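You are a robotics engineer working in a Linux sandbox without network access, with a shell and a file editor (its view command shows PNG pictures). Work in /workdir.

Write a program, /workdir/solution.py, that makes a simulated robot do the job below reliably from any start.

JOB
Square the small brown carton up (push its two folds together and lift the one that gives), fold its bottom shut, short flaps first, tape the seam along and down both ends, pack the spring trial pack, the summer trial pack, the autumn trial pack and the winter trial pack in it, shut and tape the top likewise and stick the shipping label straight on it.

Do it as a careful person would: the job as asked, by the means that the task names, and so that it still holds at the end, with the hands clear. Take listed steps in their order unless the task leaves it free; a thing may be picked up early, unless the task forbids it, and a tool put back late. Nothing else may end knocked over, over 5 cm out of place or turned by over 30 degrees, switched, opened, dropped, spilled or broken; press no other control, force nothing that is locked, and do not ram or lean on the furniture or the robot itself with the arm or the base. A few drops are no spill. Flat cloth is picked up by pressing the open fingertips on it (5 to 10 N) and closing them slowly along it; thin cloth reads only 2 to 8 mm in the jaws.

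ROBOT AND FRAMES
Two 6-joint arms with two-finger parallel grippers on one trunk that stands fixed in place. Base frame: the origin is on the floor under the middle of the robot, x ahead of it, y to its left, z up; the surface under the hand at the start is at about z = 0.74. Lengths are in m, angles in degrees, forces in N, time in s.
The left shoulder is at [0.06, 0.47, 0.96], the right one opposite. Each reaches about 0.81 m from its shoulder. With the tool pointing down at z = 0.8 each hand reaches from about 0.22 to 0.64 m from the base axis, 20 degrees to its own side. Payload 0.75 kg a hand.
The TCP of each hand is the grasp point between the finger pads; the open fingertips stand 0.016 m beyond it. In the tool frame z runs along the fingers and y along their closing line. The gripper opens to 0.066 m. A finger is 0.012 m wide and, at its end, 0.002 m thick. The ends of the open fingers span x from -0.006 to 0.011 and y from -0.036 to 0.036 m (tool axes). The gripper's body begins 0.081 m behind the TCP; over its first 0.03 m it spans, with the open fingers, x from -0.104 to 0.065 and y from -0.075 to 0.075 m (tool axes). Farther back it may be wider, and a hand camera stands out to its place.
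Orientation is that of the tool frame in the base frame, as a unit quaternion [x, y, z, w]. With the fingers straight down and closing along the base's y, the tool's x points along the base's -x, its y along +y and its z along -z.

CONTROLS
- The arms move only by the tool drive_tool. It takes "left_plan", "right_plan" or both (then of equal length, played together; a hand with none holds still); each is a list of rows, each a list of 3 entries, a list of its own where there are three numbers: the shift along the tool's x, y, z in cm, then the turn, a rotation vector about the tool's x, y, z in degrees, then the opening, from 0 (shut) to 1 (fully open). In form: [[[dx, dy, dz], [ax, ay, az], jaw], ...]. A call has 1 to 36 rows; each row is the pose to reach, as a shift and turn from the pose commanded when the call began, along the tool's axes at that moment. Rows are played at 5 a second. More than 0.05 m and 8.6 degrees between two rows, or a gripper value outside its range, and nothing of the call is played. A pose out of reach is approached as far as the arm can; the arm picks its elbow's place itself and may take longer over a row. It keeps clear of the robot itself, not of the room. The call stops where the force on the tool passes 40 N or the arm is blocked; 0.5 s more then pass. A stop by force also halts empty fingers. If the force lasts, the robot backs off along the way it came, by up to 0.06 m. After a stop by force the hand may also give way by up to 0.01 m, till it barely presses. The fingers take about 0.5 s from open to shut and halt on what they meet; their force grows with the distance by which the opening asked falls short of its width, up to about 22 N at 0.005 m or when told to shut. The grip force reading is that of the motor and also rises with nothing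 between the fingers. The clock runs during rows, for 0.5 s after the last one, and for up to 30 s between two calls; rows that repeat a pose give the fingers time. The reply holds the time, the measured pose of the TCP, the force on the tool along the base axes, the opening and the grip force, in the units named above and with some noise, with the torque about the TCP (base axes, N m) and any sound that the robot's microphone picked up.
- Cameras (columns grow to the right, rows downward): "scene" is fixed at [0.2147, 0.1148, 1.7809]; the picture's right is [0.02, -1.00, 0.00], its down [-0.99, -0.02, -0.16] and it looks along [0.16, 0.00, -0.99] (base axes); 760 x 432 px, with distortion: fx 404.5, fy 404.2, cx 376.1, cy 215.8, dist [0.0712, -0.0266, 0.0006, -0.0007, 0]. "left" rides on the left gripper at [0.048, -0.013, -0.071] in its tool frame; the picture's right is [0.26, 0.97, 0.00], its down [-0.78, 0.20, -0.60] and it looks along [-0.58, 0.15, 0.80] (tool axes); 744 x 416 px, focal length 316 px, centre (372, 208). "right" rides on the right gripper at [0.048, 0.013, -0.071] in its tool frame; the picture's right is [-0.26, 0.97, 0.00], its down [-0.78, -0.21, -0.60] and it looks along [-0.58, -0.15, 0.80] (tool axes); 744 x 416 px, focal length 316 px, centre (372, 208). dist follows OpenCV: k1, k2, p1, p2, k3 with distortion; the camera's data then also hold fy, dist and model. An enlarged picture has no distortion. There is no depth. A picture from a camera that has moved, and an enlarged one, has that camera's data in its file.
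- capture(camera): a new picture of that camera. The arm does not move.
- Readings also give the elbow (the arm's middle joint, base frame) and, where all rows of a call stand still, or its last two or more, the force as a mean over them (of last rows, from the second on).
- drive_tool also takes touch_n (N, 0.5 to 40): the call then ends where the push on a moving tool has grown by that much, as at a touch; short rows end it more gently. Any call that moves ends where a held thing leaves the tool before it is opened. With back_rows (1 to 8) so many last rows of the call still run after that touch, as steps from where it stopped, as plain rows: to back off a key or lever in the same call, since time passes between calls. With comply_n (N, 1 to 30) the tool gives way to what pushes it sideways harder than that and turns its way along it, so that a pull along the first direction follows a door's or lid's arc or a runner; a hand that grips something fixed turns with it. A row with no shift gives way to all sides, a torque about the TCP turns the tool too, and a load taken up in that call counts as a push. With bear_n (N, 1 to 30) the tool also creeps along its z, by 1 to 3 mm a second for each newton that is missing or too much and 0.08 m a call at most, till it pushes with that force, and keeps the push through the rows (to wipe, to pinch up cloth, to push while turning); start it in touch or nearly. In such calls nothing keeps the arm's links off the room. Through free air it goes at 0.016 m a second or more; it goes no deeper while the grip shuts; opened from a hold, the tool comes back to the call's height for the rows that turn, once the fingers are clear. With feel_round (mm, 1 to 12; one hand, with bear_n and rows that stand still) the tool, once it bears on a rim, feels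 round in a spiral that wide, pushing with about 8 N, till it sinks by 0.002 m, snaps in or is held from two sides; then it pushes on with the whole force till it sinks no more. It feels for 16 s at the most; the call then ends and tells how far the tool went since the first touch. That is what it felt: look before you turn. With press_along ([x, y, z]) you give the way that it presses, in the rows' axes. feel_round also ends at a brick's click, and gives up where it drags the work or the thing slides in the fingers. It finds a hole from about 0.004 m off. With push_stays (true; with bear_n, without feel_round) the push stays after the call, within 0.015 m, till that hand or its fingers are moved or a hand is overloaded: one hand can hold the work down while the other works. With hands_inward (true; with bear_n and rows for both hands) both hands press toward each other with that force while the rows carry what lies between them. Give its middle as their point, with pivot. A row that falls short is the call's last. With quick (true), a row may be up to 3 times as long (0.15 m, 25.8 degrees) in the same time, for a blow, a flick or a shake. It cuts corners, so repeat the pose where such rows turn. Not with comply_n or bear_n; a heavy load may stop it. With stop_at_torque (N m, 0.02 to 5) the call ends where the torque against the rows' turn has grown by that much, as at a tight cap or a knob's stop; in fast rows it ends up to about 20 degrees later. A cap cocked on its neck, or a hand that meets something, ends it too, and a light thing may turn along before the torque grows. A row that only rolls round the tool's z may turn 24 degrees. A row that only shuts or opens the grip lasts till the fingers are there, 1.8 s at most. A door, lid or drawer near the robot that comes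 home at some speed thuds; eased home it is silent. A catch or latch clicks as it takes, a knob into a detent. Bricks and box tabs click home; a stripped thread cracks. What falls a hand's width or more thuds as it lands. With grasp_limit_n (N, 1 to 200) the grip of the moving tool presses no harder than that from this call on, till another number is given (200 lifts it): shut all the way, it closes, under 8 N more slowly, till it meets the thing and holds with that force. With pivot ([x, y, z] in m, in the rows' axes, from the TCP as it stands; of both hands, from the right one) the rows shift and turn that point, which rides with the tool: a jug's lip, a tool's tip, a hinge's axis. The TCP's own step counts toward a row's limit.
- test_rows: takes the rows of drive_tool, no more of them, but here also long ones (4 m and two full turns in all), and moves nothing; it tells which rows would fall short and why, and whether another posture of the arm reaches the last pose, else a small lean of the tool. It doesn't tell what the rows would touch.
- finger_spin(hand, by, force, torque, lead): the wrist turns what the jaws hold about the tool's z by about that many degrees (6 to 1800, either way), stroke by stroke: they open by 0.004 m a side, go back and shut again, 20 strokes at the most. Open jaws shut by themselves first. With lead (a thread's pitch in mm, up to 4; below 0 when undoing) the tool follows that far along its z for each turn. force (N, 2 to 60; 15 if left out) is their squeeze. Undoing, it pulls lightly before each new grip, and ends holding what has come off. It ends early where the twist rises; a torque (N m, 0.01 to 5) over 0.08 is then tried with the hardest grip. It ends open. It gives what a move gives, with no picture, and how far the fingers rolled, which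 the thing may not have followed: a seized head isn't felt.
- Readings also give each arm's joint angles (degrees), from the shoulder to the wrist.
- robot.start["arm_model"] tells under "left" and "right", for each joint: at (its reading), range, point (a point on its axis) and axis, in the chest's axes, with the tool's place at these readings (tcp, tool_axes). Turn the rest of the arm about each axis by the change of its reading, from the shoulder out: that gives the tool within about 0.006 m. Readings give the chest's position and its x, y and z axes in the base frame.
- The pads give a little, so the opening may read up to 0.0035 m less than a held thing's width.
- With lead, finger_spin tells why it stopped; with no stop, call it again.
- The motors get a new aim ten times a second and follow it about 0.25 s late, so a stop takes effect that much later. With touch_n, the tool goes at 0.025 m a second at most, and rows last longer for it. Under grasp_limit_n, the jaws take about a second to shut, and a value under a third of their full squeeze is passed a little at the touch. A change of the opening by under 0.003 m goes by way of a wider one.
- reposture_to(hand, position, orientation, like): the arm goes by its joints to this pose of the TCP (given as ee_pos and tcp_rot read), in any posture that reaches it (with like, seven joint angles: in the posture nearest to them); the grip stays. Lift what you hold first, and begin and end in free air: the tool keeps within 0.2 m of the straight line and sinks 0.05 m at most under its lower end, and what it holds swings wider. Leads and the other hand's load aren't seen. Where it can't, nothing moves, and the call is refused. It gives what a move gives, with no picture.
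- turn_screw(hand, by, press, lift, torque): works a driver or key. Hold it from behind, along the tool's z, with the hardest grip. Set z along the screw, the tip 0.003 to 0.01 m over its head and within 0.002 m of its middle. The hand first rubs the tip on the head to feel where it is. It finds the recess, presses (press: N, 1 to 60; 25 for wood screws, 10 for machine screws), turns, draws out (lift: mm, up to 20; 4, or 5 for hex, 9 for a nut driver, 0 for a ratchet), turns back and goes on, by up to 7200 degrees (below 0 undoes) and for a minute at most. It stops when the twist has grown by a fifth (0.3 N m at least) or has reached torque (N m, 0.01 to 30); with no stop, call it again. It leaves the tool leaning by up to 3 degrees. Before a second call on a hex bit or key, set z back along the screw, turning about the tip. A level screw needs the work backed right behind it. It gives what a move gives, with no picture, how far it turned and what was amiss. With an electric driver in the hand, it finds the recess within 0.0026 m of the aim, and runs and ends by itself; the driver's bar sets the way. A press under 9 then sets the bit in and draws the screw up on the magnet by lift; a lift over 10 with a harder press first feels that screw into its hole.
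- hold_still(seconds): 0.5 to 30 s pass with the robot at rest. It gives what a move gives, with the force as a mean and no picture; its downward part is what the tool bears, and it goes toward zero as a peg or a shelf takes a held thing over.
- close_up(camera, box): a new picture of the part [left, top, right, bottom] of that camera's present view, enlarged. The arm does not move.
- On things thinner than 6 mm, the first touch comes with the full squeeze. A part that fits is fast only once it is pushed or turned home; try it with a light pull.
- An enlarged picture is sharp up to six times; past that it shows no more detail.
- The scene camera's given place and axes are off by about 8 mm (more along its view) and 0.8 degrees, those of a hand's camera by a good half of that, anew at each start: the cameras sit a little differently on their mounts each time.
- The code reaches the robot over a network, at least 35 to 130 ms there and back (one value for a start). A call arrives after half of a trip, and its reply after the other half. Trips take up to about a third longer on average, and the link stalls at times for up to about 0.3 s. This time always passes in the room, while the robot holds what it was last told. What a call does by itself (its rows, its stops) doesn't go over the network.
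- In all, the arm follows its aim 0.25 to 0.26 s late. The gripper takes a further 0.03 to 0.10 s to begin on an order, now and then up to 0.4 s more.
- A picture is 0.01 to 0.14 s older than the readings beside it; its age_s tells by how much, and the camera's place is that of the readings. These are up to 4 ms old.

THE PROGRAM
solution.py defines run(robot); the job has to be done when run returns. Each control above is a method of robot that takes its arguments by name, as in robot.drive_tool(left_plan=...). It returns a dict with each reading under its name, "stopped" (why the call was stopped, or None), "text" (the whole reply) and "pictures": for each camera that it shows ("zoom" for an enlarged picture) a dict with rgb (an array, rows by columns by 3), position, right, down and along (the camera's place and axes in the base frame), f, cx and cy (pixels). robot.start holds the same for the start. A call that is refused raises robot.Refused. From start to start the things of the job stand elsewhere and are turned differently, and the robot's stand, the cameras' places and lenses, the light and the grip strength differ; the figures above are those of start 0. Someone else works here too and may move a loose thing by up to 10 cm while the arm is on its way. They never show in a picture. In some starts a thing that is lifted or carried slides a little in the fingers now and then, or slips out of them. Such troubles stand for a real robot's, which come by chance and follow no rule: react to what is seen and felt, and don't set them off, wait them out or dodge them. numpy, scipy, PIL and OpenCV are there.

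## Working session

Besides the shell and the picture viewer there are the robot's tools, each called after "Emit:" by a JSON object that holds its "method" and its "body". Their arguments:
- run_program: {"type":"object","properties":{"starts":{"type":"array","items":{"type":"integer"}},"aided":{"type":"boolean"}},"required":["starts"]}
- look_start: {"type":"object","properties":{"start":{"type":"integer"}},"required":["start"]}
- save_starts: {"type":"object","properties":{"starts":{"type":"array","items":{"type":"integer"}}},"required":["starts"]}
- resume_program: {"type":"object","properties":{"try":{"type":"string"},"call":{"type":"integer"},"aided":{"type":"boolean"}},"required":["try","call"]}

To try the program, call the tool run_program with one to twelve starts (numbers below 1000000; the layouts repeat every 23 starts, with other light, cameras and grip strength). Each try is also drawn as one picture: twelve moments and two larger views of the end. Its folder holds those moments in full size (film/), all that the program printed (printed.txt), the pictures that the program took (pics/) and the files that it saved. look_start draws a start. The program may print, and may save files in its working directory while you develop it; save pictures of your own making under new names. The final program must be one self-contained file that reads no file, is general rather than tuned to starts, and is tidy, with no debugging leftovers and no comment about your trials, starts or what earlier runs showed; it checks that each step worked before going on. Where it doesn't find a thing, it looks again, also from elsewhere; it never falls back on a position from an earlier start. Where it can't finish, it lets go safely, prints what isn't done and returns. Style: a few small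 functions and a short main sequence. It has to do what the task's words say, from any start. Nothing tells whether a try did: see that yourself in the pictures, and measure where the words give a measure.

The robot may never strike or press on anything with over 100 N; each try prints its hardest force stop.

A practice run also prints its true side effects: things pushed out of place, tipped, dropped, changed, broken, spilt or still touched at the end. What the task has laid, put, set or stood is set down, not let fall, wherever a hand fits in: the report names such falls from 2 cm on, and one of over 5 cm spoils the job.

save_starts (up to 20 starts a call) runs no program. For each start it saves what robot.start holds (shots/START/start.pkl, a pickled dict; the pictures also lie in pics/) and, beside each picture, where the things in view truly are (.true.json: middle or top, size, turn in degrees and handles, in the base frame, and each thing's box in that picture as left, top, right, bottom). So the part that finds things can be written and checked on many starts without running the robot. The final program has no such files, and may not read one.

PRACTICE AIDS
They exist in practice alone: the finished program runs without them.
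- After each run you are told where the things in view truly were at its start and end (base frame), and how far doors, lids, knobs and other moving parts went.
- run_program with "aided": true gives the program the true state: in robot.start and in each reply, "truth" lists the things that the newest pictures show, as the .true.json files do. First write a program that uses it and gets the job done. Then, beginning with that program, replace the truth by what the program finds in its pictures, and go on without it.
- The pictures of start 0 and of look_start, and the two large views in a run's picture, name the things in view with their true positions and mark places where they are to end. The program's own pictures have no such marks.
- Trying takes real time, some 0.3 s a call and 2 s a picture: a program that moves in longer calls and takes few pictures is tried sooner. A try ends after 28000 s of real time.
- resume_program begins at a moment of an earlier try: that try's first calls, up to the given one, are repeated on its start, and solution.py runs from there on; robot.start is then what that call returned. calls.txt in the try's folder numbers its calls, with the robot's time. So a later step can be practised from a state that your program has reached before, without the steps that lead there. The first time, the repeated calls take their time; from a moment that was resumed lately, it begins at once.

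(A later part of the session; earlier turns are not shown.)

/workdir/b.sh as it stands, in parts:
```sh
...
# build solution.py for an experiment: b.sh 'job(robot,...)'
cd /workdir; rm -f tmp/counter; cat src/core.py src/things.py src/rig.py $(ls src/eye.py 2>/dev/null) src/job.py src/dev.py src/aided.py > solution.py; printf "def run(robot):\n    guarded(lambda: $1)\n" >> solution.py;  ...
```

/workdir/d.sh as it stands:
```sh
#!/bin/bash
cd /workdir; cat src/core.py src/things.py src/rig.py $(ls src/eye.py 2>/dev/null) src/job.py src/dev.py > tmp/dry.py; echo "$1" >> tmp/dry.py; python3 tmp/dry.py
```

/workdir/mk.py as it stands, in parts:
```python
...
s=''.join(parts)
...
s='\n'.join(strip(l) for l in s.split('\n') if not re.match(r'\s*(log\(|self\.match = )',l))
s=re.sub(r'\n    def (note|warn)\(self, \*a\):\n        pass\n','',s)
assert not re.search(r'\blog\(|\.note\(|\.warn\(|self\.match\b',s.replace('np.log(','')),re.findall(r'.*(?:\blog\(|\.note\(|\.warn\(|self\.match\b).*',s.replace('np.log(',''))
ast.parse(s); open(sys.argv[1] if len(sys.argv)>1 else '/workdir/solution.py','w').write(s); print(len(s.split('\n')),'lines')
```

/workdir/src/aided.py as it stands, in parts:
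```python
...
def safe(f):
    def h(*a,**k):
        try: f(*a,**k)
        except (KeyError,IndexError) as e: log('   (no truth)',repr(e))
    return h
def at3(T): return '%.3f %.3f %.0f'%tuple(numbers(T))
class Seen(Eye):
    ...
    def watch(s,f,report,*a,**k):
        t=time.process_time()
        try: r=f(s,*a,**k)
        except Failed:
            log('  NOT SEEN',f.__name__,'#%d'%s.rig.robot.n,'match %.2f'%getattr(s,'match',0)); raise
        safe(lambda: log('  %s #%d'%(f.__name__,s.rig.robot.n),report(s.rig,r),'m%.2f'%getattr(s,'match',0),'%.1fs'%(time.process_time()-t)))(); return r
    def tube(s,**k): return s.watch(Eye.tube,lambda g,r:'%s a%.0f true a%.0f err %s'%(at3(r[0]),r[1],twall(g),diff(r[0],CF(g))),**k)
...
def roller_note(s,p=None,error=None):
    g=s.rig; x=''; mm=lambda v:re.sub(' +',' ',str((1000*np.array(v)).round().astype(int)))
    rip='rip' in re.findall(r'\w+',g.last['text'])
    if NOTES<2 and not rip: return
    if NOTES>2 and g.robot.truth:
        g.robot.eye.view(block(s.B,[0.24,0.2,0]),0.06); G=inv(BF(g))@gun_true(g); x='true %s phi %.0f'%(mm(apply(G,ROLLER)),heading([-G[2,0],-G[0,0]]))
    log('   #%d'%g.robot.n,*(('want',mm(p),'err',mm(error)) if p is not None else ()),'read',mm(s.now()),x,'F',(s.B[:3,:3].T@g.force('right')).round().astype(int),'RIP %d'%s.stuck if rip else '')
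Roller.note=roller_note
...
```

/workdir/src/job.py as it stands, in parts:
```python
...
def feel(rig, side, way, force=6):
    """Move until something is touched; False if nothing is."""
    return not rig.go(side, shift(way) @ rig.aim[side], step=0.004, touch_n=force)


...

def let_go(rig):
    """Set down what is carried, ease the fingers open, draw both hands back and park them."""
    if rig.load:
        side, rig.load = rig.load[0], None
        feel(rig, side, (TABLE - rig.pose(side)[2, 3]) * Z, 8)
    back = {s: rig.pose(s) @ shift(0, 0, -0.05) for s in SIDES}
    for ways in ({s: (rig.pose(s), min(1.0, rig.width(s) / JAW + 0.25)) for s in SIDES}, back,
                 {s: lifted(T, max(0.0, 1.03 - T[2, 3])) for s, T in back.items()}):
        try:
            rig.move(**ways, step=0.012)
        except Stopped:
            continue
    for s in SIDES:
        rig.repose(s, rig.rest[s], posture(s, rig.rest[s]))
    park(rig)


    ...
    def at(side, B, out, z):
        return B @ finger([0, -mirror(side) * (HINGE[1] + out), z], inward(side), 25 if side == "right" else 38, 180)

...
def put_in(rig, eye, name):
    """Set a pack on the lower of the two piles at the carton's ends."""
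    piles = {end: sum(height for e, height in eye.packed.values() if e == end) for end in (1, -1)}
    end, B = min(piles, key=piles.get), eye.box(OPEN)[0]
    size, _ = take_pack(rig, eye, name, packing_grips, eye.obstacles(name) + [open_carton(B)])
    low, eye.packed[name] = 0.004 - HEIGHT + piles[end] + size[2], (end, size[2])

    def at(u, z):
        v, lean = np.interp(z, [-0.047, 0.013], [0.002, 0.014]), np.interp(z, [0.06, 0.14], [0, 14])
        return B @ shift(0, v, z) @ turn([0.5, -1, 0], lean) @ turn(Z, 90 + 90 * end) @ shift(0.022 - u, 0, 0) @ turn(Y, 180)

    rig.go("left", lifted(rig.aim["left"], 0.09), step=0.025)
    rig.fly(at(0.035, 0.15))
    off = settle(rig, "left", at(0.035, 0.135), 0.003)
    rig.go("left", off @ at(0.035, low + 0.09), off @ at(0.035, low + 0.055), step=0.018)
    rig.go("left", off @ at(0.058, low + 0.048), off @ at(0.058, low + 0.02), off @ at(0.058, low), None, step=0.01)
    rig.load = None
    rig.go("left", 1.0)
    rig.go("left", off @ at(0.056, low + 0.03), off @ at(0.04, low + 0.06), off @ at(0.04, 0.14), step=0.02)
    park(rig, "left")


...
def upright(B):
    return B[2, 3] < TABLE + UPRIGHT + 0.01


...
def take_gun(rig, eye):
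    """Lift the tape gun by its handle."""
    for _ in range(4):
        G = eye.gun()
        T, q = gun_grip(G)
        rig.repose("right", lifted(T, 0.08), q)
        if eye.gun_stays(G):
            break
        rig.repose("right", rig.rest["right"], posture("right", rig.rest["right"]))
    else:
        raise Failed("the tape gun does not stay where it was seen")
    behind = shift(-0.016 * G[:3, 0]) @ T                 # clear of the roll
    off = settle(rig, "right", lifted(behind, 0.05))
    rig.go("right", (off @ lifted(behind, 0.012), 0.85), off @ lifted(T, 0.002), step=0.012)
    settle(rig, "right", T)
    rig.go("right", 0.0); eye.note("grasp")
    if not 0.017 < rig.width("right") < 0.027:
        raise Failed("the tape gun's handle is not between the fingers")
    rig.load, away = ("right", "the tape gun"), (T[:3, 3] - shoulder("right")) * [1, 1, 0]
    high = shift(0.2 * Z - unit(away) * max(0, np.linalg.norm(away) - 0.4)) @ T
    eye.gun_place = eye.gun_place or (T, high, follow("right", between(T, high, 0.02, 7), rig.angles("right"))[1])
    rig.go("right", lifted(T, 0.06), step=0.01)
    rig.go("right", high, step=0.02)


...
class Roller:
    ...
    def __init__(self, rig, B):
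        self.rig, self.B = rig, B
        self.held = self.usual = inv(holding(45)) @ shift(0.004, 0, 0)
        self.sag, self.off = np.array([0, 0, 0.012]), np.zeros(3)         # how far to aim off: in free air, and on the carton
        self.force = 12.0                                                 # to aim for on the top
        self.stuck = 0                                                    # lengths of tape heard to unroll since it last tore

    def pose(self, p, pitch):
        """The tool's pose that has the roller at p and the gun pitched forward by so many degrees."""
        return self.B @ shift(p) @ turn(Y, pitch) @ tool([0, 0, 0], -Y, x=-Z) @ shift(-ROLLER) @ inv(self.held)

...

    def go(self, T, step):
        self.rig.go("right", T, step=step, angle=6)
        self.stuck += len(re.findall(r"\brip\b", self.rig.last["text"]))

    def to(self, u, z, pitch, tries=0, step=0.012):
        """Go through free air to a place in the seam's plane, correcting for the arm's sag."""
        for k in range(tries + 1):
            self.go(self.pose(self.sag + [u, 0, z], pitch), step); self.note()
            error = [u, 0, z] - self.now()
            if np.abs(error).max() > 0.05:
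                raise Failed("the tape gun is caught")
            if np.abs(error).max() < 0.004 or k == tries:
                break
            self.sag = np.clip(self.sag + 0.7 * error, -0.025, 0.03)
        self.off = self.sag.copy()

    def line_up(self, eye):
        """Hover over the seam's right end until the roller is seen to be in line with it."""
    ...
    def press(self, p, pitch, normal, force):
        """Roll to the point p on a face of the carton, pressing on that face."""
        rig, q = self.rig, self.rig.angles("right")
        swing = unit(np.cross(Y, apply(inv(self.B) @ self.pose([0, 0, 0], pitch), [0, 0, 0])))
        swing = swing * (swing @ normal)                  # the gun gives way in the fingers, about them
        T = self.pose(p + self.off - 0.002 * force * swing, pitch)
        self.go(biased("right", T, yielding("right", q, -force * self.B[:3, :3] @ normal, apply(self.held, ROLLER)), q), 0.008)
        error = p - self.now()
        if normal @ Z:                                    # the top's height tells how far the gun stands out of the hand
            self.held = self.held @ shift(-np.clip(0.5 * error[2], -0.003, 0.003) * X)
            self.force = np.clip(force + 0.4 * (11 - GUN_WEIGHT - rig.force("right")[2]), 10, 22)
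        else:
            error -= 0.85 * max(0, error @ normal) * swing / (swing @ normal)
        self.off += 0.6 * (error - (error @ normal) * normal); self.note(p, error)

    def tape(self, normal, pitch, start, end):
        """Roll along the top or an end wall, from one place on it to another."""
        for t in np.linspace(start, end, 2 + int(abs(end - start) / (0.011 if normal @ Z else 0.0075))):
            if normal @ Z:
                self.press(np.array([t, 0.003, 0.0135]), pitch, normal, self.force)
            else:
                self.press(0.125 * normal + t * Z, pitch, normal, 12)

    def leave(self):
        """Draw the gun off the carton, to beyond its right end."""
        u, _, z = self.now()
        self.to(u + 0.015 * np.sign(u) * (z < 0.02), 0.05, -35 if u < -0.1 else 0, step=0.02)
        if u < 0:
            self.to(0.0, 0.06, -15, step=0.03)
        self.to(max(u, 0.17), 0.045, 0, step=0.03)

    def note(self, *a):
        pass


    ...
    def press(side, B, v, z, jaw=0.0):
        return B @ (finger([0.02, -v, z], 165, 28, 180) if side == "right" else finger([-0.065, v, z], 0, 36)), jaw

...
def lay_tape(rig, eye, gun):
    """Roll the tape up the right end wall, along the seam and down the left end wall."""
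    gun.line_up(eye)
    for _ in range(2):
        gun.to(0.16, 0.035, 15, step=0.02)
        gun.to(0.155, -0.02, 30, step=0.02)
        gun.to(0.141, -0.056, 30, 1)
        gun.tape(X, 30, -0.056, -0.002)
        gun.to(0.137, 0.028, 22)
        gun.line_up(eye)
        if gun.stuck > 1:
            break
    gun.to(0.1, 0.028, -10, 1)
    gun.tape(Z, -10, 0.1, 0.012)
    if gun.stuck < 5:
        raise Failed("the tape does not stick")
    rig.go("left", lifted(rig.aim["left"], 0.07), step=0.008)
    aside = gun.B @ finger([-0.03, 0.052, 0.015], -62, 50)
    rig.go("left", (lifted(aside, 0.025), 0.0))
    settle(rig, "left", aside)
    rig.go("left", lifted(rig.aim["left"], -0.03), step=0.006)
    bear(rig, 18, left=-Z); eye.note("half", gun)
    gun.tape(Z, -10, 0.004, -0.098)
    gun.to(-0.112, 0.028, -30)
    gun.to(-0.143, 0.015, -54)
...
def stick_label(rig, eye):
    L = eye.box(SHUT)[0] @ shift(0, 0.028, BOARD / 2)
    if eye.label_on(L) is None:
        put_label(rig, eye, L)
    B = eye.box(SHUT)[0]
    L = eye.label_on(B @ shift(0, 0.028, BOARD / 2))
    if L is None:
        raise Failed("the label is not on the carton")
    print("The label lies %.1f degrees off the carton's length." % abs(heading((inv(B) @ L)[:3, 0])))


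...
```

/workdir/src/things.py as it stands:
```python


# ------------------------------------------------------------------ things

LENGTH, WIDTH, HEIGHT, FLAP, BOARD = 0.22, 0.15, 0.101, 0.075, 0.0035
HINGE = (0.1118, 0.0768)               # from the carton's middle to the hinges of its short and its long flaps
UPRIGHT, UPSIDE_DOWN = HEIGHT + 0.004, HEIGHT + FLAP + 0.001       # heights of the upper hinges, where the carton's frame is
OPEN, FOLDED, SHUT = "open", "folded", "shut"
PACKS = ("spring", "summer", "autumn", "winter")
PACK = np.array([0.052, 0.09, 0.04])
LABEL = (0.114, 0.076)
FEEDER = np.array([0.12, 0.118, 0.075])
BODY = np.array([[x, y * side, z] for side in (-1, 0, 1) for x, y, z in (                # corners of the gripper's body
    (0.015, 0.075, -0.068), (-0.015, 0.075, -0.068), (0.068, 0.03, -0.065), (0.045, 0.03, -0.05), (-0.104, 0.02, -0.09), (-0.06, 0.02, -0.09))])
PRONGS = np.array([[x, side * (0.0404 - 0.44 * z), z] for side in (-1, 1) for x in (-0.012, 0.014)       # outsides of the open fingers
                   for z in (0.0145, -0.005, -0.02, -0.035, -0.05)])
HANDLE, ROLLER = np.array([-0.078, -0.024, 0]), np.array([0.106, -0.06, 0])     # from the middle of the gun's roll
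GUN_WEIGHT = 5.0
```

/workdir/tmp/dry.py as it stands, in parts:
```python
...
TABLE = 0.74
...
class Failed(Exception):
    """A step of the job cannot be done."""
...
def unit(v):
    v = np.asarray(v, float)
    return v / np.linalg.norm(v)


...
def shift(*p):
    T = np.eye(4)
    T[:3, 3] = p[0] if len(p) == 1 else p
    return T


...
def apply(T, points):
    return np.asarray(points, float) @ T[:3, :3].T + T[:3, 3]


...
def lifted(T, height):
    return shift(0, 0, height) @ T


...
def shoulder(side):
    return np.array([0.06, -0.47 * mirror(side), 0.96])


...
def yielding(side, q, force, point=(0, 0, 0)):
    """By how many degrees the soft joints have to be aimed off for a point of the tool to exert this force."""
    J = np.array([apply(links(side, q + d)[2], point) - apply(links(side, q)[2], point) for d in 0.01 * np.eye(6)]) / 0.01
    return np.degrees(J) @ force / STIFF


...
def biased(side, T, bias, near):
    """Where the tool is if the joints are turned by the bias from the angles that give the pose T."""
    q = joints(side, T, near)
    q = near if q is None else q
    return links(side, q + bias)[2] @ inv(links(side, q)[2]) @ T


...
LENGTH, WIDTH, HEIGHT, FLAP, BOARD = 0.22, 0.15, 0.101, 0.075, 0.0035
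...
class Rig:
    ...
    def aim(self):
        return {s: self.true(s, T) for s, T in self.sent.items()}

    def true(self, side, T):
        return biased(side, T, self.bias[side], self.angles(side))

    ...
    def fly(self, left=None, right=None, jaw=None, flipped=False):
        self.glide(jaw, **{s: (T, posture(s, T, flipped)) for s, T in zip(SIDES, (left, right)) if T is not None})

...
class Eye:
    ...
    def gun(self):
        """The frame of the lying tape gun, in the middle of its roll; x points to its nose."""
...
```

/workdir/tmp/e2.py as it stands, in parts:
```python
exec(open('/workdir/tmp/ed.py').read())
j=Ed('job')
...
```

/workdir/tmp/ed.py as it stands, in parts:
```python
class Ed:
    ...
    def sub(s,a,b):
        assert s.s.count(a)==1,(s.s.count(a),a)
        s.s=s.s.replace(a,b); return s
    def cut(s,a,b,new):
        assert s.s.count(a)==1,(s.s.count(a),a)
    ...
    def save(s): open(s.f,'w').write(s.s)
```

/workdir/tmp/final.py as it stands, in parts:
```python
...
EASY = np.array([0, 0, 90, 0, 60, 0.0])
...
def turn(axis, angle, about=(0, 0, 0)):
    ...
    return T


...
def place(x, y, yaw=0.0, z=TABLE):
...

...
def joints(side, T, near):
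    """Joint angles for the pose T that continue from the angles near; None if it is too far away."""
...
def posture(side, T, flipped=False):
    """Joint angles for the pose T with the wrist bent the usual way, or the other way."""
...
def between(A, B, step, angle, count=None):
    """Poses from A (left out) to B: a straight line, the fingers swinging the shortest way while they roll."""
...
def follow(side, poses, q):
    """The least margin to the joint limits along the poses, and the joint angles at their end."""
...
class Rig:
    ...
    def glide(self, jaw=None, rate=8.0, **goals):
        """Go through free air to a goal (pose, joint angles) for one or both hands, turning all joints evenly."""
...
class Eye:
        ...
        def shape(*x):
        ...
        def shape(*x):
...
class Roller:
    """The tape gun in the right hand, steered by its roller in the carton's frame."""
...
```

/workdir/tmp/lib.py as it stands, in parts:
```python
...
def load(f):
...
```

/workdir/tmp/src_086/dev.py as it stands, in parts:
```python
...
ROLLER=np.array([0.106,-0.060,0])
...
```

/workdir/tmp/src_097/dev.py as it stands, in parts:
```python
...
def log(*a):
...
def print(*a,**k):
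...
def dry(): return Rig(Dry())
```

```bash
cd /workdir; cp -r src tmp/src_098; python3 - <<'E'
exec(open('/workdir/tmp/ed.py').read())
e=Ed('job')
e.sub('''def let_go(rig):
    """Set down what is carried, ease the fingers open, draw both hands back and park them."""
    if rig.load:
        side, rig.load = rig.load[0], None
        feel(rig, side, (TABLE - rig.pose(side)[2, 3]) * Z, 8)
    back''','''def drawn_up(side, T, height, reach=0.48):
    """The pose T lifted, and drawn in to within this reach of the shoulder."""
    away = (T[:3, 3] - shoulder(side)) * [1, 1, 0]
    return shift(height * Z - unit(away) * max(0, np.linalg.norm(away) - reach)) @ T


def set_down(rig):
    """Lower what is carried until the hand sinks no further; one touch alone may be the joints' friction."""
    side, rig.load = rig.load[0], None
    for _ in range(5):
        height = rig.pose(side)[2, 3]
        feel(rig, side, (TABLE - height) * Z, 8)
        if height - rig.pose(side)[2, 3] < 0.006:
            return


def let_go(rig):
    """Set down what is carried, ease the fingers open, draw both hands back and park them."""
    if rig.load:
        set_down(rig)
    back''')
e.sub('''{s: lifted(T, max(0.0, 1.03 - T[2, 3])) for s, T in back.items()}''','''{s: lifted(T, max(0.0, 1.03 - T[2, 3])) for s, T in back.items()}''')
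e.sub('''    rig.go("left", lifted(rig.aim["left"], 0.09), step=0.025)
    rig.fly(at(0.035, 0.15))''','''    rig.go("left", drawn_up("left", rig.aim["left"], 0.09), step=0.025)
    rig.fly(at(0.035, 0.15))''')
e.sub('''    rig.load, away = ("right", "the tape gun"), (T[:3, 3] - shoulder("right")) * [1, 1, 0]
    high = shift(0.2 * Z - unit(away) * max(0, np.linalg.norm(away) - 0.4)) @ T
''','''    rig.load, high = ("right", "the tape gun"), drawn_up("right", T, 0.2, 0.4)
''')
e.sub('''        self.stuck = 0                                                    # lengths of tape heard to unroll since it last tore
''','')
e.sub('''    def go(self, T, step):
        self.rig.go("right", T, step=step, angle=6)
        self.stuck += len(re.findall(r"\\brip\\b", self.rig.last["text"]))

''','')
e.sub('''self.go(self.pose(self.sag + [u, 0, z], pitch), step); self.note()''','''self.rig.go("right", self.pose(self.sag + [u, 0, z], pitch), step=step, angle=6); self.note()''')
e.sub('''        self.go(biased("right", T, yielding("right", q, -force * self.B[:3, :3] @ normal, apply(self.held, ROLLER)), q), 0.008)
''','''        bent = yielding("right", q, -force * self.B[:3, :3] @ normal, apply(self.held, ROLLER))
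        rig.go("right", biased("right", T, bent, q), step=0.008, angle=6)
''')
e.cut('''    def tape(self, normal''','''    def leave(self)''','''    def tape(self, normal, pitch, start, end):
        """Roll along the top or an end wall, from one place on it to another; returns how often the tape is heard to unroll."""
        force, heard = 12.0, 0
        for t in np.linspace(start, end, 2 + int(abs(end - start) / (0.011 if normal @ Z else 0.0075))):
            if normal @ Z:
                self.press(np.array([t, 0.003, 0.0135]), pitch, normal, self.force)
            else:
                self.press(0.125 * normal + t * Z, pitch, normal, force)
                force = np.clip(force + 0.5 * (10 - self.rig.force("right") @ self.B[:3, :3] @ normal), 12, 17)
            heard += len(re.findall(r"\\brip\\b", self.rig.last["text"]))
        return heard

''')
e.cut('''    for _ in range(2):
        gun.to(0.16, 0.035, 15''','''    rig.go("left", lifted(rig.aim["left"], 0.07)''','''    for _ in range(2):
        gun.to(0.16, 0.035, 20, step=0.02)
        gun.to(0.155, -0.02, 42, step=0.02)
        gun.to(0.141, -0.056, 42, 1)
        heard = gun.tape(X, 42, -0.056, -0.002) - upright(gun.B)          # upright, it starts on the bottom's tape
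        gun.to(0.137, 0.028, 30)
        gun.line_up(eye)
        if heard > 2:
            break
    gun.to(0.1, 0.028, -10, 1)
    if gun.tape(Z, -10, 0.1, 0.012) < 3:
        raise Failed("the tape does not stick")
''')
e.sub('shift(0, 0.028, BOARD / 2)\n    if','shift(0, 0.026, BOARD / 2)\n    if')
e.sub('B @ shift(0, 0.028, BOARD / 2))','B @ shift(0, 0.026, BOARD / 2))')
e.save()
d=open('src/dev.py').read().replace("'RIP %d'%s.stuck if rip else ''","'RIP' if rip else ''"); open('src/dev.py','w').write(d)
E
cat tmp/ed.py; diff tmp/src_098/job.py src/job.py | head -150; grep -n "label" shots/0/pics/000_scene.true.json | head; python3 - <<'E'
import json
t=json.load(open('/workdir/shots/0/pics/000_scene.true.json'))
for x in (t if isinstance(t,list) else t.get('things',t)):
    print({k:v for k,v in x.items() if k!='box'})
E
```

```text
class Ed:
    def __init__(s,name): s.f='/workdir/src/%s.py'%name; s.s=open(s.f).read()
    def sub(s,a,b):
        assert s.s.count(a)==1,(s.s.count(a),a)
        s.s=s.s.replace(a,b); return s
    def cut(s,a,b,new):
        assert s.s.count(a)==1,(s.s.count(a),a)
        i=s.s.index(a); j=s.s.index(b,i) if b else len(s.s)
        s.s=s.s[:i]+new+s.s[j:]; return s
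    def save(s): open(s.f,'w').write(s.s)
63a64,79
> def drawn_up(side, T, height, reach=0.48):
>     """The pose T lifted, and drawn in to within this reach of the shoulder."""
>     away = (T[:3, 3] - shoulder(side)) * [1, 1, 0]
>     return shift(height * Z - unit(away) * max(0, np.linalg.norm(away) - reach)) @ T
> 
> 
> def set_down(rig):
>     """Lower what is carried until the hand sinks no further; one touch alone may be the joints' friction."""
>     side, rig.load = rig.load[0], None
>     for _ in range(5):
>         height = rig.pose(side)[2, 3]
>         feel(rig, side, (TABLE - height) * Z, 8)
>         if height - rig.pose(side)[2, 3] < 0.006:
>             return
> 
> 
67,68c83
<         side, rig.load = rig.load[0], None
<         feel(rig, side, (TABLE - rig.pose(side)[2, 3]) * Z, 8)
---
>         set_down(rig)
287c302
<     rig.go("left", lifted(rig.aim["left"], 0.09), step=0.025)
---
>     rig.go("left", drawn_up("left", rig.aim["left"], 0.09), step=0.025)
672,673c687
<     rig.load, away = ("right", "the tape gun"), (T[:3, 3] - shoulder("right")) * [1, 1, 0]
<     high = shift(0.2 * Z - unit(away) * max(0, np.linalg.norm(away) - 0.4)) @ T
---
>     rig.load, high = ("right", "the tape gun"), drawn_up("right", T, 0.2, 0.4)
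698d711
<         self.stuck = 0                                                    # lengths of tape heard to unroll since it last tore
707,710d719
<     def go(self, T, step):
<         self.rig.go("right", T, step=step, angle=6)
<         self.stuck += len(re.findall(r"\brip\b", self.rig.last["text"]))
< 
714c723
<             self.go(self.pose(self.sag + [u, 0, z], pitch), step); self.note()
---
>             self.rig.go("right", self.pose(self.sag + [u, 0, z], pitch), step=step, angle=6); self.note()
739c748,749
<         self.go(biased("right", T, yielding("right", q, -force * self.B[:3, :3] @ normal, apply(self.held, ROLLER)), q), 0.008)
---
>         bent = yielding("right", q, -force * self.B[:3, :3] @ normal, apply(self.held, ROLLER))
>         rig.go("right", biased("right", T, bent, q), step=0.008, angle=6)
749c759,760
<         """Roll along the top or an end wall, from one place on it to another."""
---
>         """Roll along the top or an end wall, from one place on it to another; returns how often the tape is heard to unroll."""
>         force, heard = 12.0, 0
754c765,768
<                 self.press(0.125 * normal + t * Z, pitch, normal, 12)
---
>                 self.press(0.125 * normal + t * Z, pitch, normal, force)
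>                 force = np.clip(force + 0.5 * (10 - self.rig.force("right") @ self.B[:3, :3] @ normal), 12, 17)
>             heard += len(re.findall(r"\brip\b", self.rig.last["text"]))
>         return heard
797,801c811,815
<         gun.to(0.16, 0.035, 15, step=0.02)
<         gun.to(0.155, -0.02, 30, step=0.02)
<         gun.to(0.141, -0.056, 30, 1)
<         gun.tape(X, 30, -0.056, -0.002)
<         gun.to(0.137, 0.028, 22)
---
>         gun.to(0.16, 0.035, 20, step=0.02)
>         gun.to(0.155, -0.02, 42, step=0.02)
>         gun.to(0.141, -0.056, 42, 1)
>         heard = gun.tape(X, 42, -0.056, -0.002) - upright(gun.B)          # upright, it starts on the bottom's tape
>         gun.to(0.137, 0.028, 30)
803c817
<         if gun.stuck > 1:
---
>         if heard > 2:
806,807c820
<     gun.tape(Z, -10, 0.1, 0.012)
<     if gun.stuck < 5:
---
>     if gun.tape(Z, -10, 0.1, 0.012) < 3:
894c907
<     L = eye.box(SHUT)[0] @ shift(0, 0.028, BOARD / 2)
---
>     L = eye.box(SHUT)[0] @ shift(0, 0.026, BOARD / 2)
898c911
<     L = eye.label_on(B @ shift(0, 0.028, BOARD / 2))
---
>     L = eye.label_on(B @ shift(0, 0.026, BOARD / 2))
1:{"time_s": 0.0, "things": [{"name": "small brown carton", "centre": [0.422, -0.049, 0.742], "size": [0.22, 0.101, 0.004], "yaw": -72.0, "tilt": 0, "foot_top_z": [0.74, 0.743]}, {"name": "spring trial pack", "centre": [0.416, 0.207, 0.76], "size": [0.052, 0.09, 0.04], "yaw": 101.0, "tilt": 0, "foot_top_z": [0.74, 0.78], "box": [329, 184, 356, 224]}, {"name": "small brown carton inside", "top": [0.38, -0.063, 0.818], "size": [0.208, 0.138], "yaw": -72.0}, {"name": "summer trial pack", "centre": [0.287, 0.164, 0.76], "size": [0.052, 0.09, 0.04], "yaw": -169.0, "tilt": 0, "foot_top_z": [0.74, 0.78], "box": [338, 241, 377, 268]}, {"name": "autumn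 trial pack", "centre": [0.307, 0.321, 0.76], "size": [0.052, 0.09, 0.04], "yaw": 146.0, "tilt": 0, "foot_top_z": [0.74, 0.78], "box": [274, 226, 317, 265]}, {"name": "winter trial pack", "centre": [0.529, 0.353, 0.76], "size": [0.052, 0.09, 0.04], "yaw": -103.0, "tilt": 0, "foot_top_z": [0.74, 0.78], "box": [272, 139, 304, 180]}, {"name": "shipping label", "centre": [0.596, 0.231, 0.815], "size": [0.076, 0.114, 0.0], "yaw": -95.0, "tilt": 0, "foot_top_z": [0.814, 0.816], "box": [315, 106, 351, 153]}, {"name": "small brown carton left bottom flap", "centre": [0.33, -0.042, 0.748], "handles": [[0.31, -0.074, 0.749]], "moves": "turns", "axis": [0.31, -0.95, 0.03], "pivot": [0.366, -0.03, 0.748], "now": 0.0, "shut_open": [90.0, 0.0], "box": [407, 221, 471, 262]}, {"name": "small brown carton front bottom flap", "centre": [0.338, -0.077, 0.742], "handles": [[0.298, -0.052, 0.742]], "moves": "turns", "axis": [-0.31, 0.95, 0.0], "pivot": [0.374, -0.065, 0.742], "now": 0.0, "shut_open": [90.0, 0.0], "box": [409, 223, 473, 264]}, {"name": "small brown carton left wall", "centre": [0.411, -0.015, 0.748], "moves": "turns", "axis": [-0.95, -0.31, 0.0], "pivot": [0.434, -0.087, 0.749], "now": 2.0, "shut_open": [90.0, 0.0], "box": [395, 183, 459, 235]}, {"name": "small brown carton left top flap", "centre": [0.491, 0.011, 0.748], "handles": [[0.52, 0.021, 0.748]], "moves": "turns", "axis": [-0.31, 0.95, -0.03], "pivot": [0.455, -0.001, 0.748], "now": 0.0, "shut_open": [90.0, 0.0], "box": [388, 157, 449, 200]}, {"name": "small brown carton back bottom flap", "centre": [0.385, -0.219, 0.751], "handles": [[0.368, -0.262, 0.751]], "moves": "turns", "axis": [0.31, -0.95, 0.0], "pivot": [0.421, -0.207, 0.751], "now": 0.0, "shut_open": [90.0, 0.0], "box": [465, 194, 551, 247]}, {"name": "small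 brown carton front top flap", "centre": [0.506, -0.021, 0.742], "handles": [[0.534, -0.011, 0.742]], "moves": "turns", "axis": [0.31, -0.95, 0.0], "pivot": [0.47, -0.033, 0.742], "now": 0.0, "shut_open": [90.0, 0.0], "box": [388, 155, 451, 197]}, {"name": "small brown carton back wall", "centre": [0.469, -0.191, 0.751], "moves": "turns", "axis": [-0.95, -0.31, 0.0], "pivot": [0.504, -0.295, 0.749], "now": 178.0, "shut_open": [90.0, 0.0], "box": [449, 156, 545, 208]}, {"name": "small brown carton back top flap", "centre": [0.553, -0.163, 0.751], "handles": [[0.582, -0.154, 0.751]], "moves": "turns", "axis": [-0.31, 0.95, 0.0], "pivot": [0.517, -0.175, 0.751], "now": 0.0, "shut_open": [90.0, 0.0], "box": [441, 131, 529, 181]}, {"name": "label feeder", "centre": [0.622, 0.229, 0.777], "size": [0.12, 0.118, 0.075], "yaw": -95.0, "tilt": 0, "foot_top_z": [0.74, 0.815], "box": [308, 95, 362, 150]}]}
{'name': 'small brown carton', 'centre': [0.422, -0.049, 0.742], 'size': [0.22, 0.101, 0.004], 'yaw': -72.0, 'tilt': 0, 'foot_top_z': [0.74, 0.743]}
{'name': 'spring trial pack', 'centre': [0.416, 0.207, 0.76], 'size': [0.052, 0.09, 0.04], 'yaw': 101.0, 'tilt': 0, 'foot_top_z': [0.74, 0.78]}
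{'name': 'small brown carton inside', 'top': [0.38, -0.063, 0.818], 'size': [0.208, 0.138], 'yaw': -72.0}
{'name': 'summer trial pack', 'centre': [0.287, 0.164, 0.76], 'size': [0.052, 0.09, 0.04], 'yaw': -169.0, 'tilt': 0, 'foot_top_z': [0.74, 0.78]}
{'name': 'autumn trial pack', 'centre': [0.307, 0.321, 0.76], 'size': [0.052, 0.09, 0.04], 'yaw': 146.0, 'tilt': 0, 'foot_top_z': [0.74, 0.78]}
{'name': 'winter trial pack', 'centre': [0.529, 0.353, 0.76], 'size': [0.052, 0.09, 0.04], 'yaw': -103.0, 'tilt': 0, 'foot_top_z': [0.74, 0.78]}
{'name': 'shipping label', 'centre': [0.596, 0.231, 0.815], 'size': [0.076, 0.114, 0.0], 'yaw': -95.0, 'tilt': 0, 'foot_top_z': [0.814, 0.816]}
{'name': 'small brown carton left bottom flap', 'centre': [0.33, -0.042, 0.748], 'handles': [[0.31, -0.074, 0.749]], 'moves': 'turns', 'axis': [0.31, -0.95, 0.03], 'pivot': [0.366, -0.03, 0.748], 'now': 0.0, 'shut_open': [90.0, 0.0]}
{'name': 'small brown carton front bottom flap', 'centre': [0.338, -0.077, 0.742], 'handles': [[0.298, -0.052, 0.742]], 'moves': 'turns', 'axis': [-0.31, 0.95, 0.0], 'pivot': [0.374, -0.065, 0.742], 'now': 0.0, 'shut_open': [90.0, 0.0]}
{'name': 'small brown carton left wall', 'centre': [0.411, -0.015, 0.748], 'moves': 'turns', 'axis': [-0.95, -0.31, 0.0], 'pivot': [0.434, -0.087, 0.749], 'now': 2.0, 'shut_open': [90.0, 0.0]}
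{'name': 'small brown carton left top flap', 'centre': [0.491, 0.011, 0.748], 'handles': [[0.52, 0.021, 0.748]], 'moves': 'turns', 'axis': [-0.31, 0.95, -0.03], 'pivot': [0.455, -0.001, 0.748], 'now': 0.0, 'shut_open': [90.0, 0.0]}
{'name': 'small brown carton back bottom flap', 'centre': [0.385, -0.219, 0.751], 'handles': [[0.368, -0.262, 0.751]], 'moves': 'turns', 'axis': [0.31, -0.95, 0.0], 'pivot': [0.421, -0.207, 0.751], 'now': 0.0, 'shut_open': [90.0, 0.0]}
{'name': 'small brown carton front top flap', 'centre': [0.506, -0.021, 0.742], 'handles': [[0.534, -0.011, 0.742]], 'moves': 'turns', 'axis': [0.31, -0.95, 0.0], 'pivot': [0.47, -0.033, 0.742], 'now': 0.0, 'shut_open': [90.0, 0.0]}
{'name': 'small brown carton back wall', 'centre': [0.469, -0.191, 0.751], 'moves': 'turns', 'axis': [-0.95, -0.31, 0.0], 'pivot': [0.504, -0.295, 0.749], 'now': 178.0, 'shut_open': [90.0, 0.0]}
{'name': 'small brown carton back top flap', 'centre': [0.553, -0.163, 0.751], 'handles': [[0.582, -0.154, 0.751]], 'moves': 'turns', 'axis': [-0.31, 0.95, 0.0], 'pivot': [0.517, -0.175, 0.751], 'now': 0.0, 'shut_open': [90.0, 0.0]}
{'name': 'label feeder', 'centre': [0.622, 0.229, 0.777], 'size': [0.12, 0.118, 0.075], 'yaw': -95.0, 'tilt': 0, 'foot_top_z': [0.74, 0.815]}
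```

```bash
cd /workdir; python3 - <<'E'
d=open('src/dev.py').read()
d=d.replace('''        safe(lambda: log('  %s #%d'%(f.__name__,s.rig.robot.n),report(s.rig,r),''','''        if not s.rig.robot.truth: report=lambda g,r: ' '.join([str(x) for x in a if isinstance(x,str)]+[at3(x) if np.shape(x)==(4,4) else str(np.round(x,3 if np.abs(x).max()<1 else 0)) if not isinstance(x,(bool,np.bool_)) else str(x) for x in (r if isinstance(r,tuple) else (r,))])
        safe(lambda: log('  %s #%d'%(f.__name__,s.rig.robot.n),report(s.rig,r),''')
open('src/aided.py').read()
a=open('src/aided.py').read()
a=a.replace('''        safe(lambda: log('  %s #%d'%(f.__name__,s.rig.robot.n),report(s.rig,r),''','''        if not s.rig.robot.truth: report=lambda g,r: ' '.join([str(x) for x in a if isinstance(x,str)]+[at3(x) if np.shape(x)==(4,4) else str(np.round(x,3 if np.abs(x).max()<1 else 0)) if not isinstance(x,(bool,np.bool_)) else str(x) for x in (r if isinstance(r,tuple) else (r,))])
        safe(lambda: log('  %s #%d'%(f.__name__,s.rig.robot.n),report(s.rig,r),''')
a=a.replace("'RIP %d'%s.stuck if rip else ''","'RIP' if rip else ''")
open('src/aided.py','w').write(a); open('src/dev.py','w').write(d)
E
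grep -n "stuck" src/*.py; grep -c "if not s.rig.robot.truth: report" src/dev.py src/aided.py
cat > tmp/t1.py <<'E'
g=dry(); g.robot.verbose=False
for p in ([0.615,0.374,0.91],[0.63,0.25,0.91],[0.6,0.45,0.91],[0.3,0.3,0.91]):
    T=shift(p)@turn(Z,100)@turn(Y,180); U=drawn_up('left',T,0.09); print(U[:3,3],follow('left',between(T,U,0.01,5),posture('left',T)))
class E: pass
B=place(0.38,-0.13,-44,0.845); r=Roller(g,B); T=r.pose([0.175,0,0.04],10); g.glide(right=(T,joints('right',T,EASY)),rate=6)
r.to(0.1,0.03,-10,1,0.016); r.to(0.16,0.035,20,step=0.02); r.to(0.155,-0.02,42,step=0.02); r.to(0.141,-0.056,42,1); print(r.tape(X,42,-0.056,-0.002)-upright(B)); r.to(0.137,0.028,30)
E
./d.sh "$(cat tmp/t1.py)" | cut -c1-120; python3 mk.py tmp/final.py; ./b.sh 'job(robot,notes=2)'; grep -n "Seen(Eye)" solution.py
```

```text
src/dev.py:0
src/aided.py:1
[0.533  0.3882 1.    ] (24.083621029980137, array([  9.8135,  24.8359,  66.5529,   0.    ,  88.6112, 109.8135]))
1803 lines
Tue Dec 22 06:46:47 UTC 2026
1930:class Seen(Eye):Traceback (most recent call last):
  File "/workdir/tmp/dry.py", line 1925, in <module>
    T=shift(p)@turn(Z,100)@turn(Y,180); U=drawn_up('left',T,0.09); print(U[:3,3],follow('left',between(T,U,0.01,5),posture('left',T)))
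                                                                                 ~~~~~~^^^^^^^^^^^^^^^^^^^^^^^^^^^^^^^^^^^^^^^^^^^^^^
  File "/workdir/tmp/dry.py", line 202, in follow
    p = joints(side, T, q)
  File "/workdir/tmp/dry.py", line 147, in joints
    near[3] + wrap(s * a + k - near[3]), -b if k else b, near[5] + wrap(s * c + k - near[5])])
    ~~~~^^^
TypeError: 'NoneType' object is not subscriptable
```

```bash
cd /workdir; sed -i 's/\[0.63,0.25,0.91\]/[0.59,0.25,0.91]/' tmp/t1.py; ./d.sh "$(cat tmp/t1.py)" | cut -c1-140
```

```text
[0.533  0.3882 1.    ] (24.083621029980137, array([  9.8135,  24.8359,  66.5529,   0.    ,  88.6112, 109.8135]))
[0.5033 0.286  1.    ] (20.348482445647434, array([ 22.5431,  24.8359,  66.5529,   0.    ,  88.6112, 122.5431]))
[0.5397 0.4522 1.    ] (30.457549102727867, array([  2.1211,  24.8359,  66.5529,   0.    ,  88.6112, 102.1211]))
[0.3 0.3 1. ] (39.68878656036679, array([ 35.3112, -10.9611, 113.6499,   0.    ,  77.3112, 135.3112]))
  dry t3  r m49 f5 e85 [  7  12  85  41  56 -50]
  dry t5  r m61 f7 e89 [ 33  -4 103   3  35 -19]
  dry t6  r m74 f2 e99 [ 33  -4 104   3  34 -19]
  dry t8  r m53 f11 e82 [  3  17  82  48  63 -50]
  dry t10  r m32 f4 e73 [ -5  38  73  62  74 -54]
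  dry t11  r m31 f2 e74 [ -4  39  78  64  71 -60]
  dry t13  r m31 f1 e79 [  3  35  85  65  69 -60]
  dry t15  r m35 f1 e84 [  5  31  84  64  72 -55]
  dry t16  r m39 f1 e82 [  5  29  82  63  74 -51]
  dry t17  r m42 f1 e81 [  5  28  81  62  75 -49]
  dry t18  r m43 f1 e80 [  5  27  80  62  76 -48]
  dry t19  r m43 f1 e79 [  5  27  79  62  76 -47]
  dry t19  r m44 f1 e78 [  5  26  78  61  77 -46]
  dry t20  r m44 f1 e78 [  5  26  78  61  77 -45]
  dry t21  r m44 f1 e77 [  5  26  77  61  78 -44]
-1
  dry t23  r m45 f2 e78 [  1  22  81  54  67 -51]
```

Emit:
{"method": "run_program", "body": {"starts": [255,242,265,266,267,268,269,270,271,272,273,274]}}

```text
start 255: the program ran to its end; ended at 1039 s after 634 calls; force stops 0; side effects: none; picture: runs/099_start255/film.png
truly, at the start (base frame, m): spring trial pack middle [0.426, 0.154, 0.76], turned 113.0 degrees; small brown carton inside top [0.355, -0.045, 0.818], turned -90.0 degrees; summer trial pack middle [0.271, 0.159, 0.76], turned -18.0 degrees; autumn trial pack middle [0.437, 0.348, 0.76], turned -51.0 degrees; winter trial pack middle [0.578, 0.106, 0.76], turned -167.0 degrees; shipping label middle [0.555, 0.23, 0.815], turned -90.0 degrees; small brown carton left bottom flap middle [0.315, -0.01, 0.748], turned to 0.0 degrees (shut 90.0, open 0.0); small brown carton front bottom flap middle [0.311, -0.045, 0.742], turned to 0.0 degrees (shut 90.0, open 0.0); small brown carton left wall middle [0.4, -0.01, 0.748], turned to 2.0 degrees (shut 90.0, open 0.0); label feeder middle [0.581, 0.23, 0.777], turned -90.0 degrees; small brown carton back bottom flap middle [0.311, -0.195, 0.751], turned to 0.0 degrees (shut 90.0, open 0.0); small brown carton left top flap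 middle [0.485, -0.01, 0.748], turned to 0.0 degrees (shut 90.0, open 0.0); small brown carton back wall middle [0.4, -0.195, 0.751], turned to 178.0 degrees (shut 90.0, open 0.0); small brown carton front top flap middle [0.489, -0.045, 0.742], turned to 0.0 degrees (shut 90.0, open 0.0); small brown carton back top flap middle [0.489, -0.195, 0.751], turned to 0.0 degrees (shut 90.0, open 0.0)
truly, at the end (base frame, m): small brown carton middle [0.306, -0.185, 0.866], turned -45.0 degrees; spring trial pack middle [0.293, 0.337, 0.76], turned 61.0 degrees; small brown carton inside top [0.36, -0.13, 0.911], turned -45.0 degrees; summer trial pack middle [0.554, 0.396, 0.76], turned 120.0 degrees; autumn trial pack middle [0.437, 0.348, 0.76], turned -51.0 degrees; winter trial pack middle [0.428, 0.241, 0.76], turned 89.0 degrees; shipping label middle [0.555, 0.23, 0.815], turned -90.0 degrees; small brown carton front bottom flap middle [0.333, -0.158, 0.917], turned to 89.6 degrees (shut 90.0, open 0.0); small brown carton right bottom flap middle [0.416, -0.183, 0.913], turned to 90.0 degrees (shut 90.0, open 0.0); small brown carton right wall middle [0.442, -0.211, 0.866], turned to 87.4 degrees (shut 90.0, open 0.0); red tape gun middle [0.463, -0.449, 0.769], turned 21.0 degrees; small brown carton front top flap middle [0.306, -0.185, 0.778], turned to -0.0 degrees (shut 90.0, open 0.0); small brown carton back bottom flap middle [0.392, -0.107, 0.917], turned to 90.3 degrees (shut 90.0, open 0.0); small brown carton left bottom flap middle [0.309, -0.082, 0.913], turned to 90.0 degrees (shut 90.0, open 0.0); small brown carton right top flap middle [0.441, -0.211, 0.782], turned to -0.0 degrees (shut 90.0, open 0.0); small brown carton left wall middle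 [0.283, -0.053, 0.866], turned to 87.4 degrees (shut 90.0, open 0.0)
truly, parts that move: small brown carton left bottom flap turns from 90 (shut) to 0 (open) degrees: 0 at the start, -5.7 to 105 on the way, 90 at the end; small brown carton front bottom flap turns from 90 (shut) to 0 (open) degrees: 0 at the start, -1.1 to 90.3 on the way, 89.6 at the end; small brown carton left wall turns from 90 (shut) to 0 (open) degrees: 2 at the start, 2 to 135 on the way, 87.4 at the end; small brown carton back bottom flap turns from 90 (shut) to 0 (open) degrees: 0 at the start, -1.5 to 90.3 on the way, 90.3 at the end; small brown carton left top flap turns from 90 (shut) to 0 (open) degrees: 0 at the start, 0 to 5.1 on the way, 0.7 at the end; small brown carton back wall turns from 90 (shut) to 0 (open) degrees: 178 at the start, 45 to 178 on the way, 92.6 at the end; small brown carton front top flap turns from 90 (shut) to 0 (open) degrees: 0 at the start, -4.6 to 4.9 on the way, -0 at the end; small brown carton back top flap turns from 90 (shut) to 0 (open) degrees: 0 at the start, -2.7 to 0 on the way, -0.1 at the end
set aside: the summer pack has slipped out of the fingers
tape seam: the tape does not run down both ends
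tape seam: the tape does not stick
tape seam: the tape does not stick
tape seam: the tape does not stick

start 242: the program ran to its end; ended at 1066 s after 631 calls; force stops 0; side effects: none; picture: runs/099_start242/film.png
truly, at the start (base frame, m): small brown carton middle [0.369, -0.063, 0.742], turned -82.0 degrees; spring trial pack middle [0.336, 0.341, 0.76], turned 54.0 degrees; small brown carton inside top [0.325, -0.068, 0.818], turned -82.0 degrees; summer trial pack middle [0.368, 0.179, 0.76], turned 5.0 degrees; autumn trial pack middle [0.467, 0.372, 0.76], turned 123.0 degrees; winter trial pack middle [0.468, 0.219, 0.76], turned -4.0 degrees; shipping label middle [0.566, 0.208, 0.815], turned -107.0 degrees; small brown carton left bottom flap middle [0.281, -0.039, 0.748], turned to 0.0 degrees (shut 90.0, open 0.0); small brown carton left wall middle [0.365, -0.028, 0.748], turned to 2.0 degrees (shut 90.0, open 0.0); small brown carton front bottom flap middle [0.281, -0.074, 0.742], turned to 0.0 degrees (shut 90.0, open 0.0); small brown carton left top flap middle [0.449, -0.016, 0.748], turned to 0.0 degrees (shut 90.0, open 0.0); small brown carton front top flap middle [0.458, -0.051, 0.742], turned to 0.0 degrees (shut 90.0, open 0.0); small brown carton back bottom flap middle [0.301, -0.223, 0.751], turned to 0.0 degrees (shut 90.0, open 0.0); small brown carton back wall middle [0.39, -0.211, 0.751], turned to 178.0 degrees (shut 90.0, open 0.0); small brown carton back top flap middle [0.478, -0.199, 0.751], turned to 0.0 degrees (shut 90.0, open 0.0); label feeder middle [0.591, 0.2, 0.777], turned -107.0 degrees
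truly, at the end (base frame, m): small brown carton middle [0.298, -0.173, 0.866], turned -49.0 degrees; spring trial pack middle [0.336, 0.341, 0.76], turned 54.0 degrees; small brown carton inside top [0.356, -0.122, 0.911], turned -49.0 degrees; summer trial pack middle [0.585, 0.404, 0.76], turned 30.0 degrees; autumn trial pack middle [0.467, 0.372, 0.76], turned 123.0 degrees; winter trial pack middle [0.427, 0.242, 0.76], turned 91.0 degrees; shipping label middle [0.566, 0.208, 0.815], turned -107.0 degrees; small brown carton front bottom flap middle [0.327, -0.148, 0.917], turned to 90.0 degrees (shut 90.0, open 0.0); small brown carton right bottom flap middle [0.405, -0.178, 0.913], turned to 90.0 degrees (shut 90.0, open 0.0); small brown carton right wall middle [0.43, -0.207, 0.866], turned to 89.2 degrees (shut 90.0, open 0.0); small brown carton front top flap middle [0.298, -0.173, 0.778], turned to 0.5 degrees (shut 90.0, open 0.0); small brown carton back bottom flap middle [0.386, -0.098, 0.917], turned to 90.3 degrees (shut 90.0, open 0.0); small brown carton right top flap middle [0.43, -0.207, 0.782], turned to -0.0 degrees (shut 90.0, open 0.0); small brown carton left bottom flap middle [0.307, -0.068, 0.913], turned to 90.0 degrees (shut 90.0, open 0.0); small brown carton back wall middle [0.415, -0.073, 0.866], turned to 90.8 degrees (shut 90.0, open 0.0); small brown carton left wall middle [0.282, -0.039, 0.866], turned to 89.2 degrees (shut 90.0, open 0.0)
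truly, parts that move: small brown carton left bottom flap turns from 90 (shut) to 0 (open) degrees: 0 at the start, -6.2 to 104.9 on the way, 90 at the end; small brown carton left wall turns from 90 (shut) to 0 (open) degrees: 2 at the start, 2 to 135 on the way, 89.2 at the end; small brown carton front bottom flap turns from 90 (shut) to 0 (open) degrees: 0 at the start, 0 to 90.3 on the way, 90 at the end; small brown carton left top flap turns from 90 (shut) to 0 (open) degrees: 0 at the start, 0 to 4.6 on the way, 0.9 at the end; small brown carton front top flap turns from 90 (shut) to 0 (open) degrees: 0 at the start, -1.6 to 4.3 on the way, 0.5 at the end; small brown carton back bottom flap turns from 90 (shut) to 0 (open) degrees: 0 at the start, 0 to 90.3 on the way, 90.3 at the end; small brown carton back wall turns from 90 (shut) to 0 (open) degrees: 178 at the start, 45 to 178 on the way, 90.8 at the end; small brown carton back top flap turns from 90 (shut) to 0 (open) degrees: 0 at the start, -2.6 to 0 on the way, -0.1 at the end
tape seam: the tape does not run down both ends
tape seam: the tape does not stick
tape seam: the tape does not stick
tape seam: the tape does not stick

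start 265: the program ran to its end; ended at 1142 s after 617 calls; force stops 0; side effects: none; picture: runs/099_start265/film.png
truly, at the start (base frame, m): spring trial pack middle [0.336, 0.341, 0.76], turned 54.0 degrees; small brown carton inside top [0.325, -0.068, 0.818], turned -82.0 degrees; summer trial pack middle [0.368, 0.179, 0.76], turned 5.0 degrees; autumn trial pack middle [0.467, 0.372, 0.76], turned 123.0 degrees; winter trial pack middle [0.468, 0.219, 0.76], turned -4.0 degrees; shipping label middle [0.566, 0.208, 0.815], turned -107.0 degrees; small brown carton left wall middle [0.365, -0.028, 0.748], turned to 2.0 degrees (shut 90.0, open 0.0); small brown carton left bottom flap middle [0.281, -0.039, 0.748], turned to 0.0 degrees (shut 90.0, open 0.0); small brown carton left top flap middle [0.449, -0.016, 0.748], turned to 0.0 degrees (shut 90.0, open 0.0); small brown carton front bottom flap middle [0.281, -0.074, 0.742], turned to 0.0 degrees (shut 90.0, open 0.0); small brown carton front top flap middle [0.458, -0.051, 0.742], turned to 0.0 degrees (shut 90.0, open 0.0); small brown carton back wall middle [0.39, -0.211, 0.751], turned to 178.0 degrees (shut 90.0, open 0.0); small brown carton back bottom flap middle [0.301, -0.223, 0.751], turned to 0.0 degrees (shut 90.0, open 0.0); small brown carton back top flap middle [0.478, -0.199, 0.751], turned to 0.0 degrees (shut 90.0, open 0.0); label feeder middle [0.591, 0.2, 0.777], turned -107.0 degrees
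truly, at the end (base frame, m): small brown carton middle [0.431, -0.078, 0.792], turned -46.0 degrees; shipping label middle [0.414, -0.128, 0.845], turned -136.0 degrees; small brown carton back top flap middle [0.349, -0.158, 0.843], turned to 89.4 degrees (shut 90.0, open 0.0); small brown carton back wall middle [0.321, -0.185, 0.792], turned to 90.2 degrees (shut 90.0, open 0.0); small brown carton right top flap middle [0.428, -0.184, 0.839], turned to 90.0 degrees (shut 90.0, open 0.0); small brown carton right wall middle [0.454, -0.212, 0.792], turned to 89.8 degrees (shut 90.0, open 0.0); small brown carton front top flap middle [0.404, -0.104, 0.843], turned to 90.3 degrees (shut 90.0, open 0.0); small brown carton left top flap middle [0.325, -0.079, 0.839], turned to 90.0 degrees (shut 90.0, open 0.0); small brown carton left wall middle [0.298, -0.051, 0.792], turned to 89.8 degrees (shut 90.0, open 0.0); red tape gun middle [0.603, -0.479, 0.769], turned -28.0 degrees
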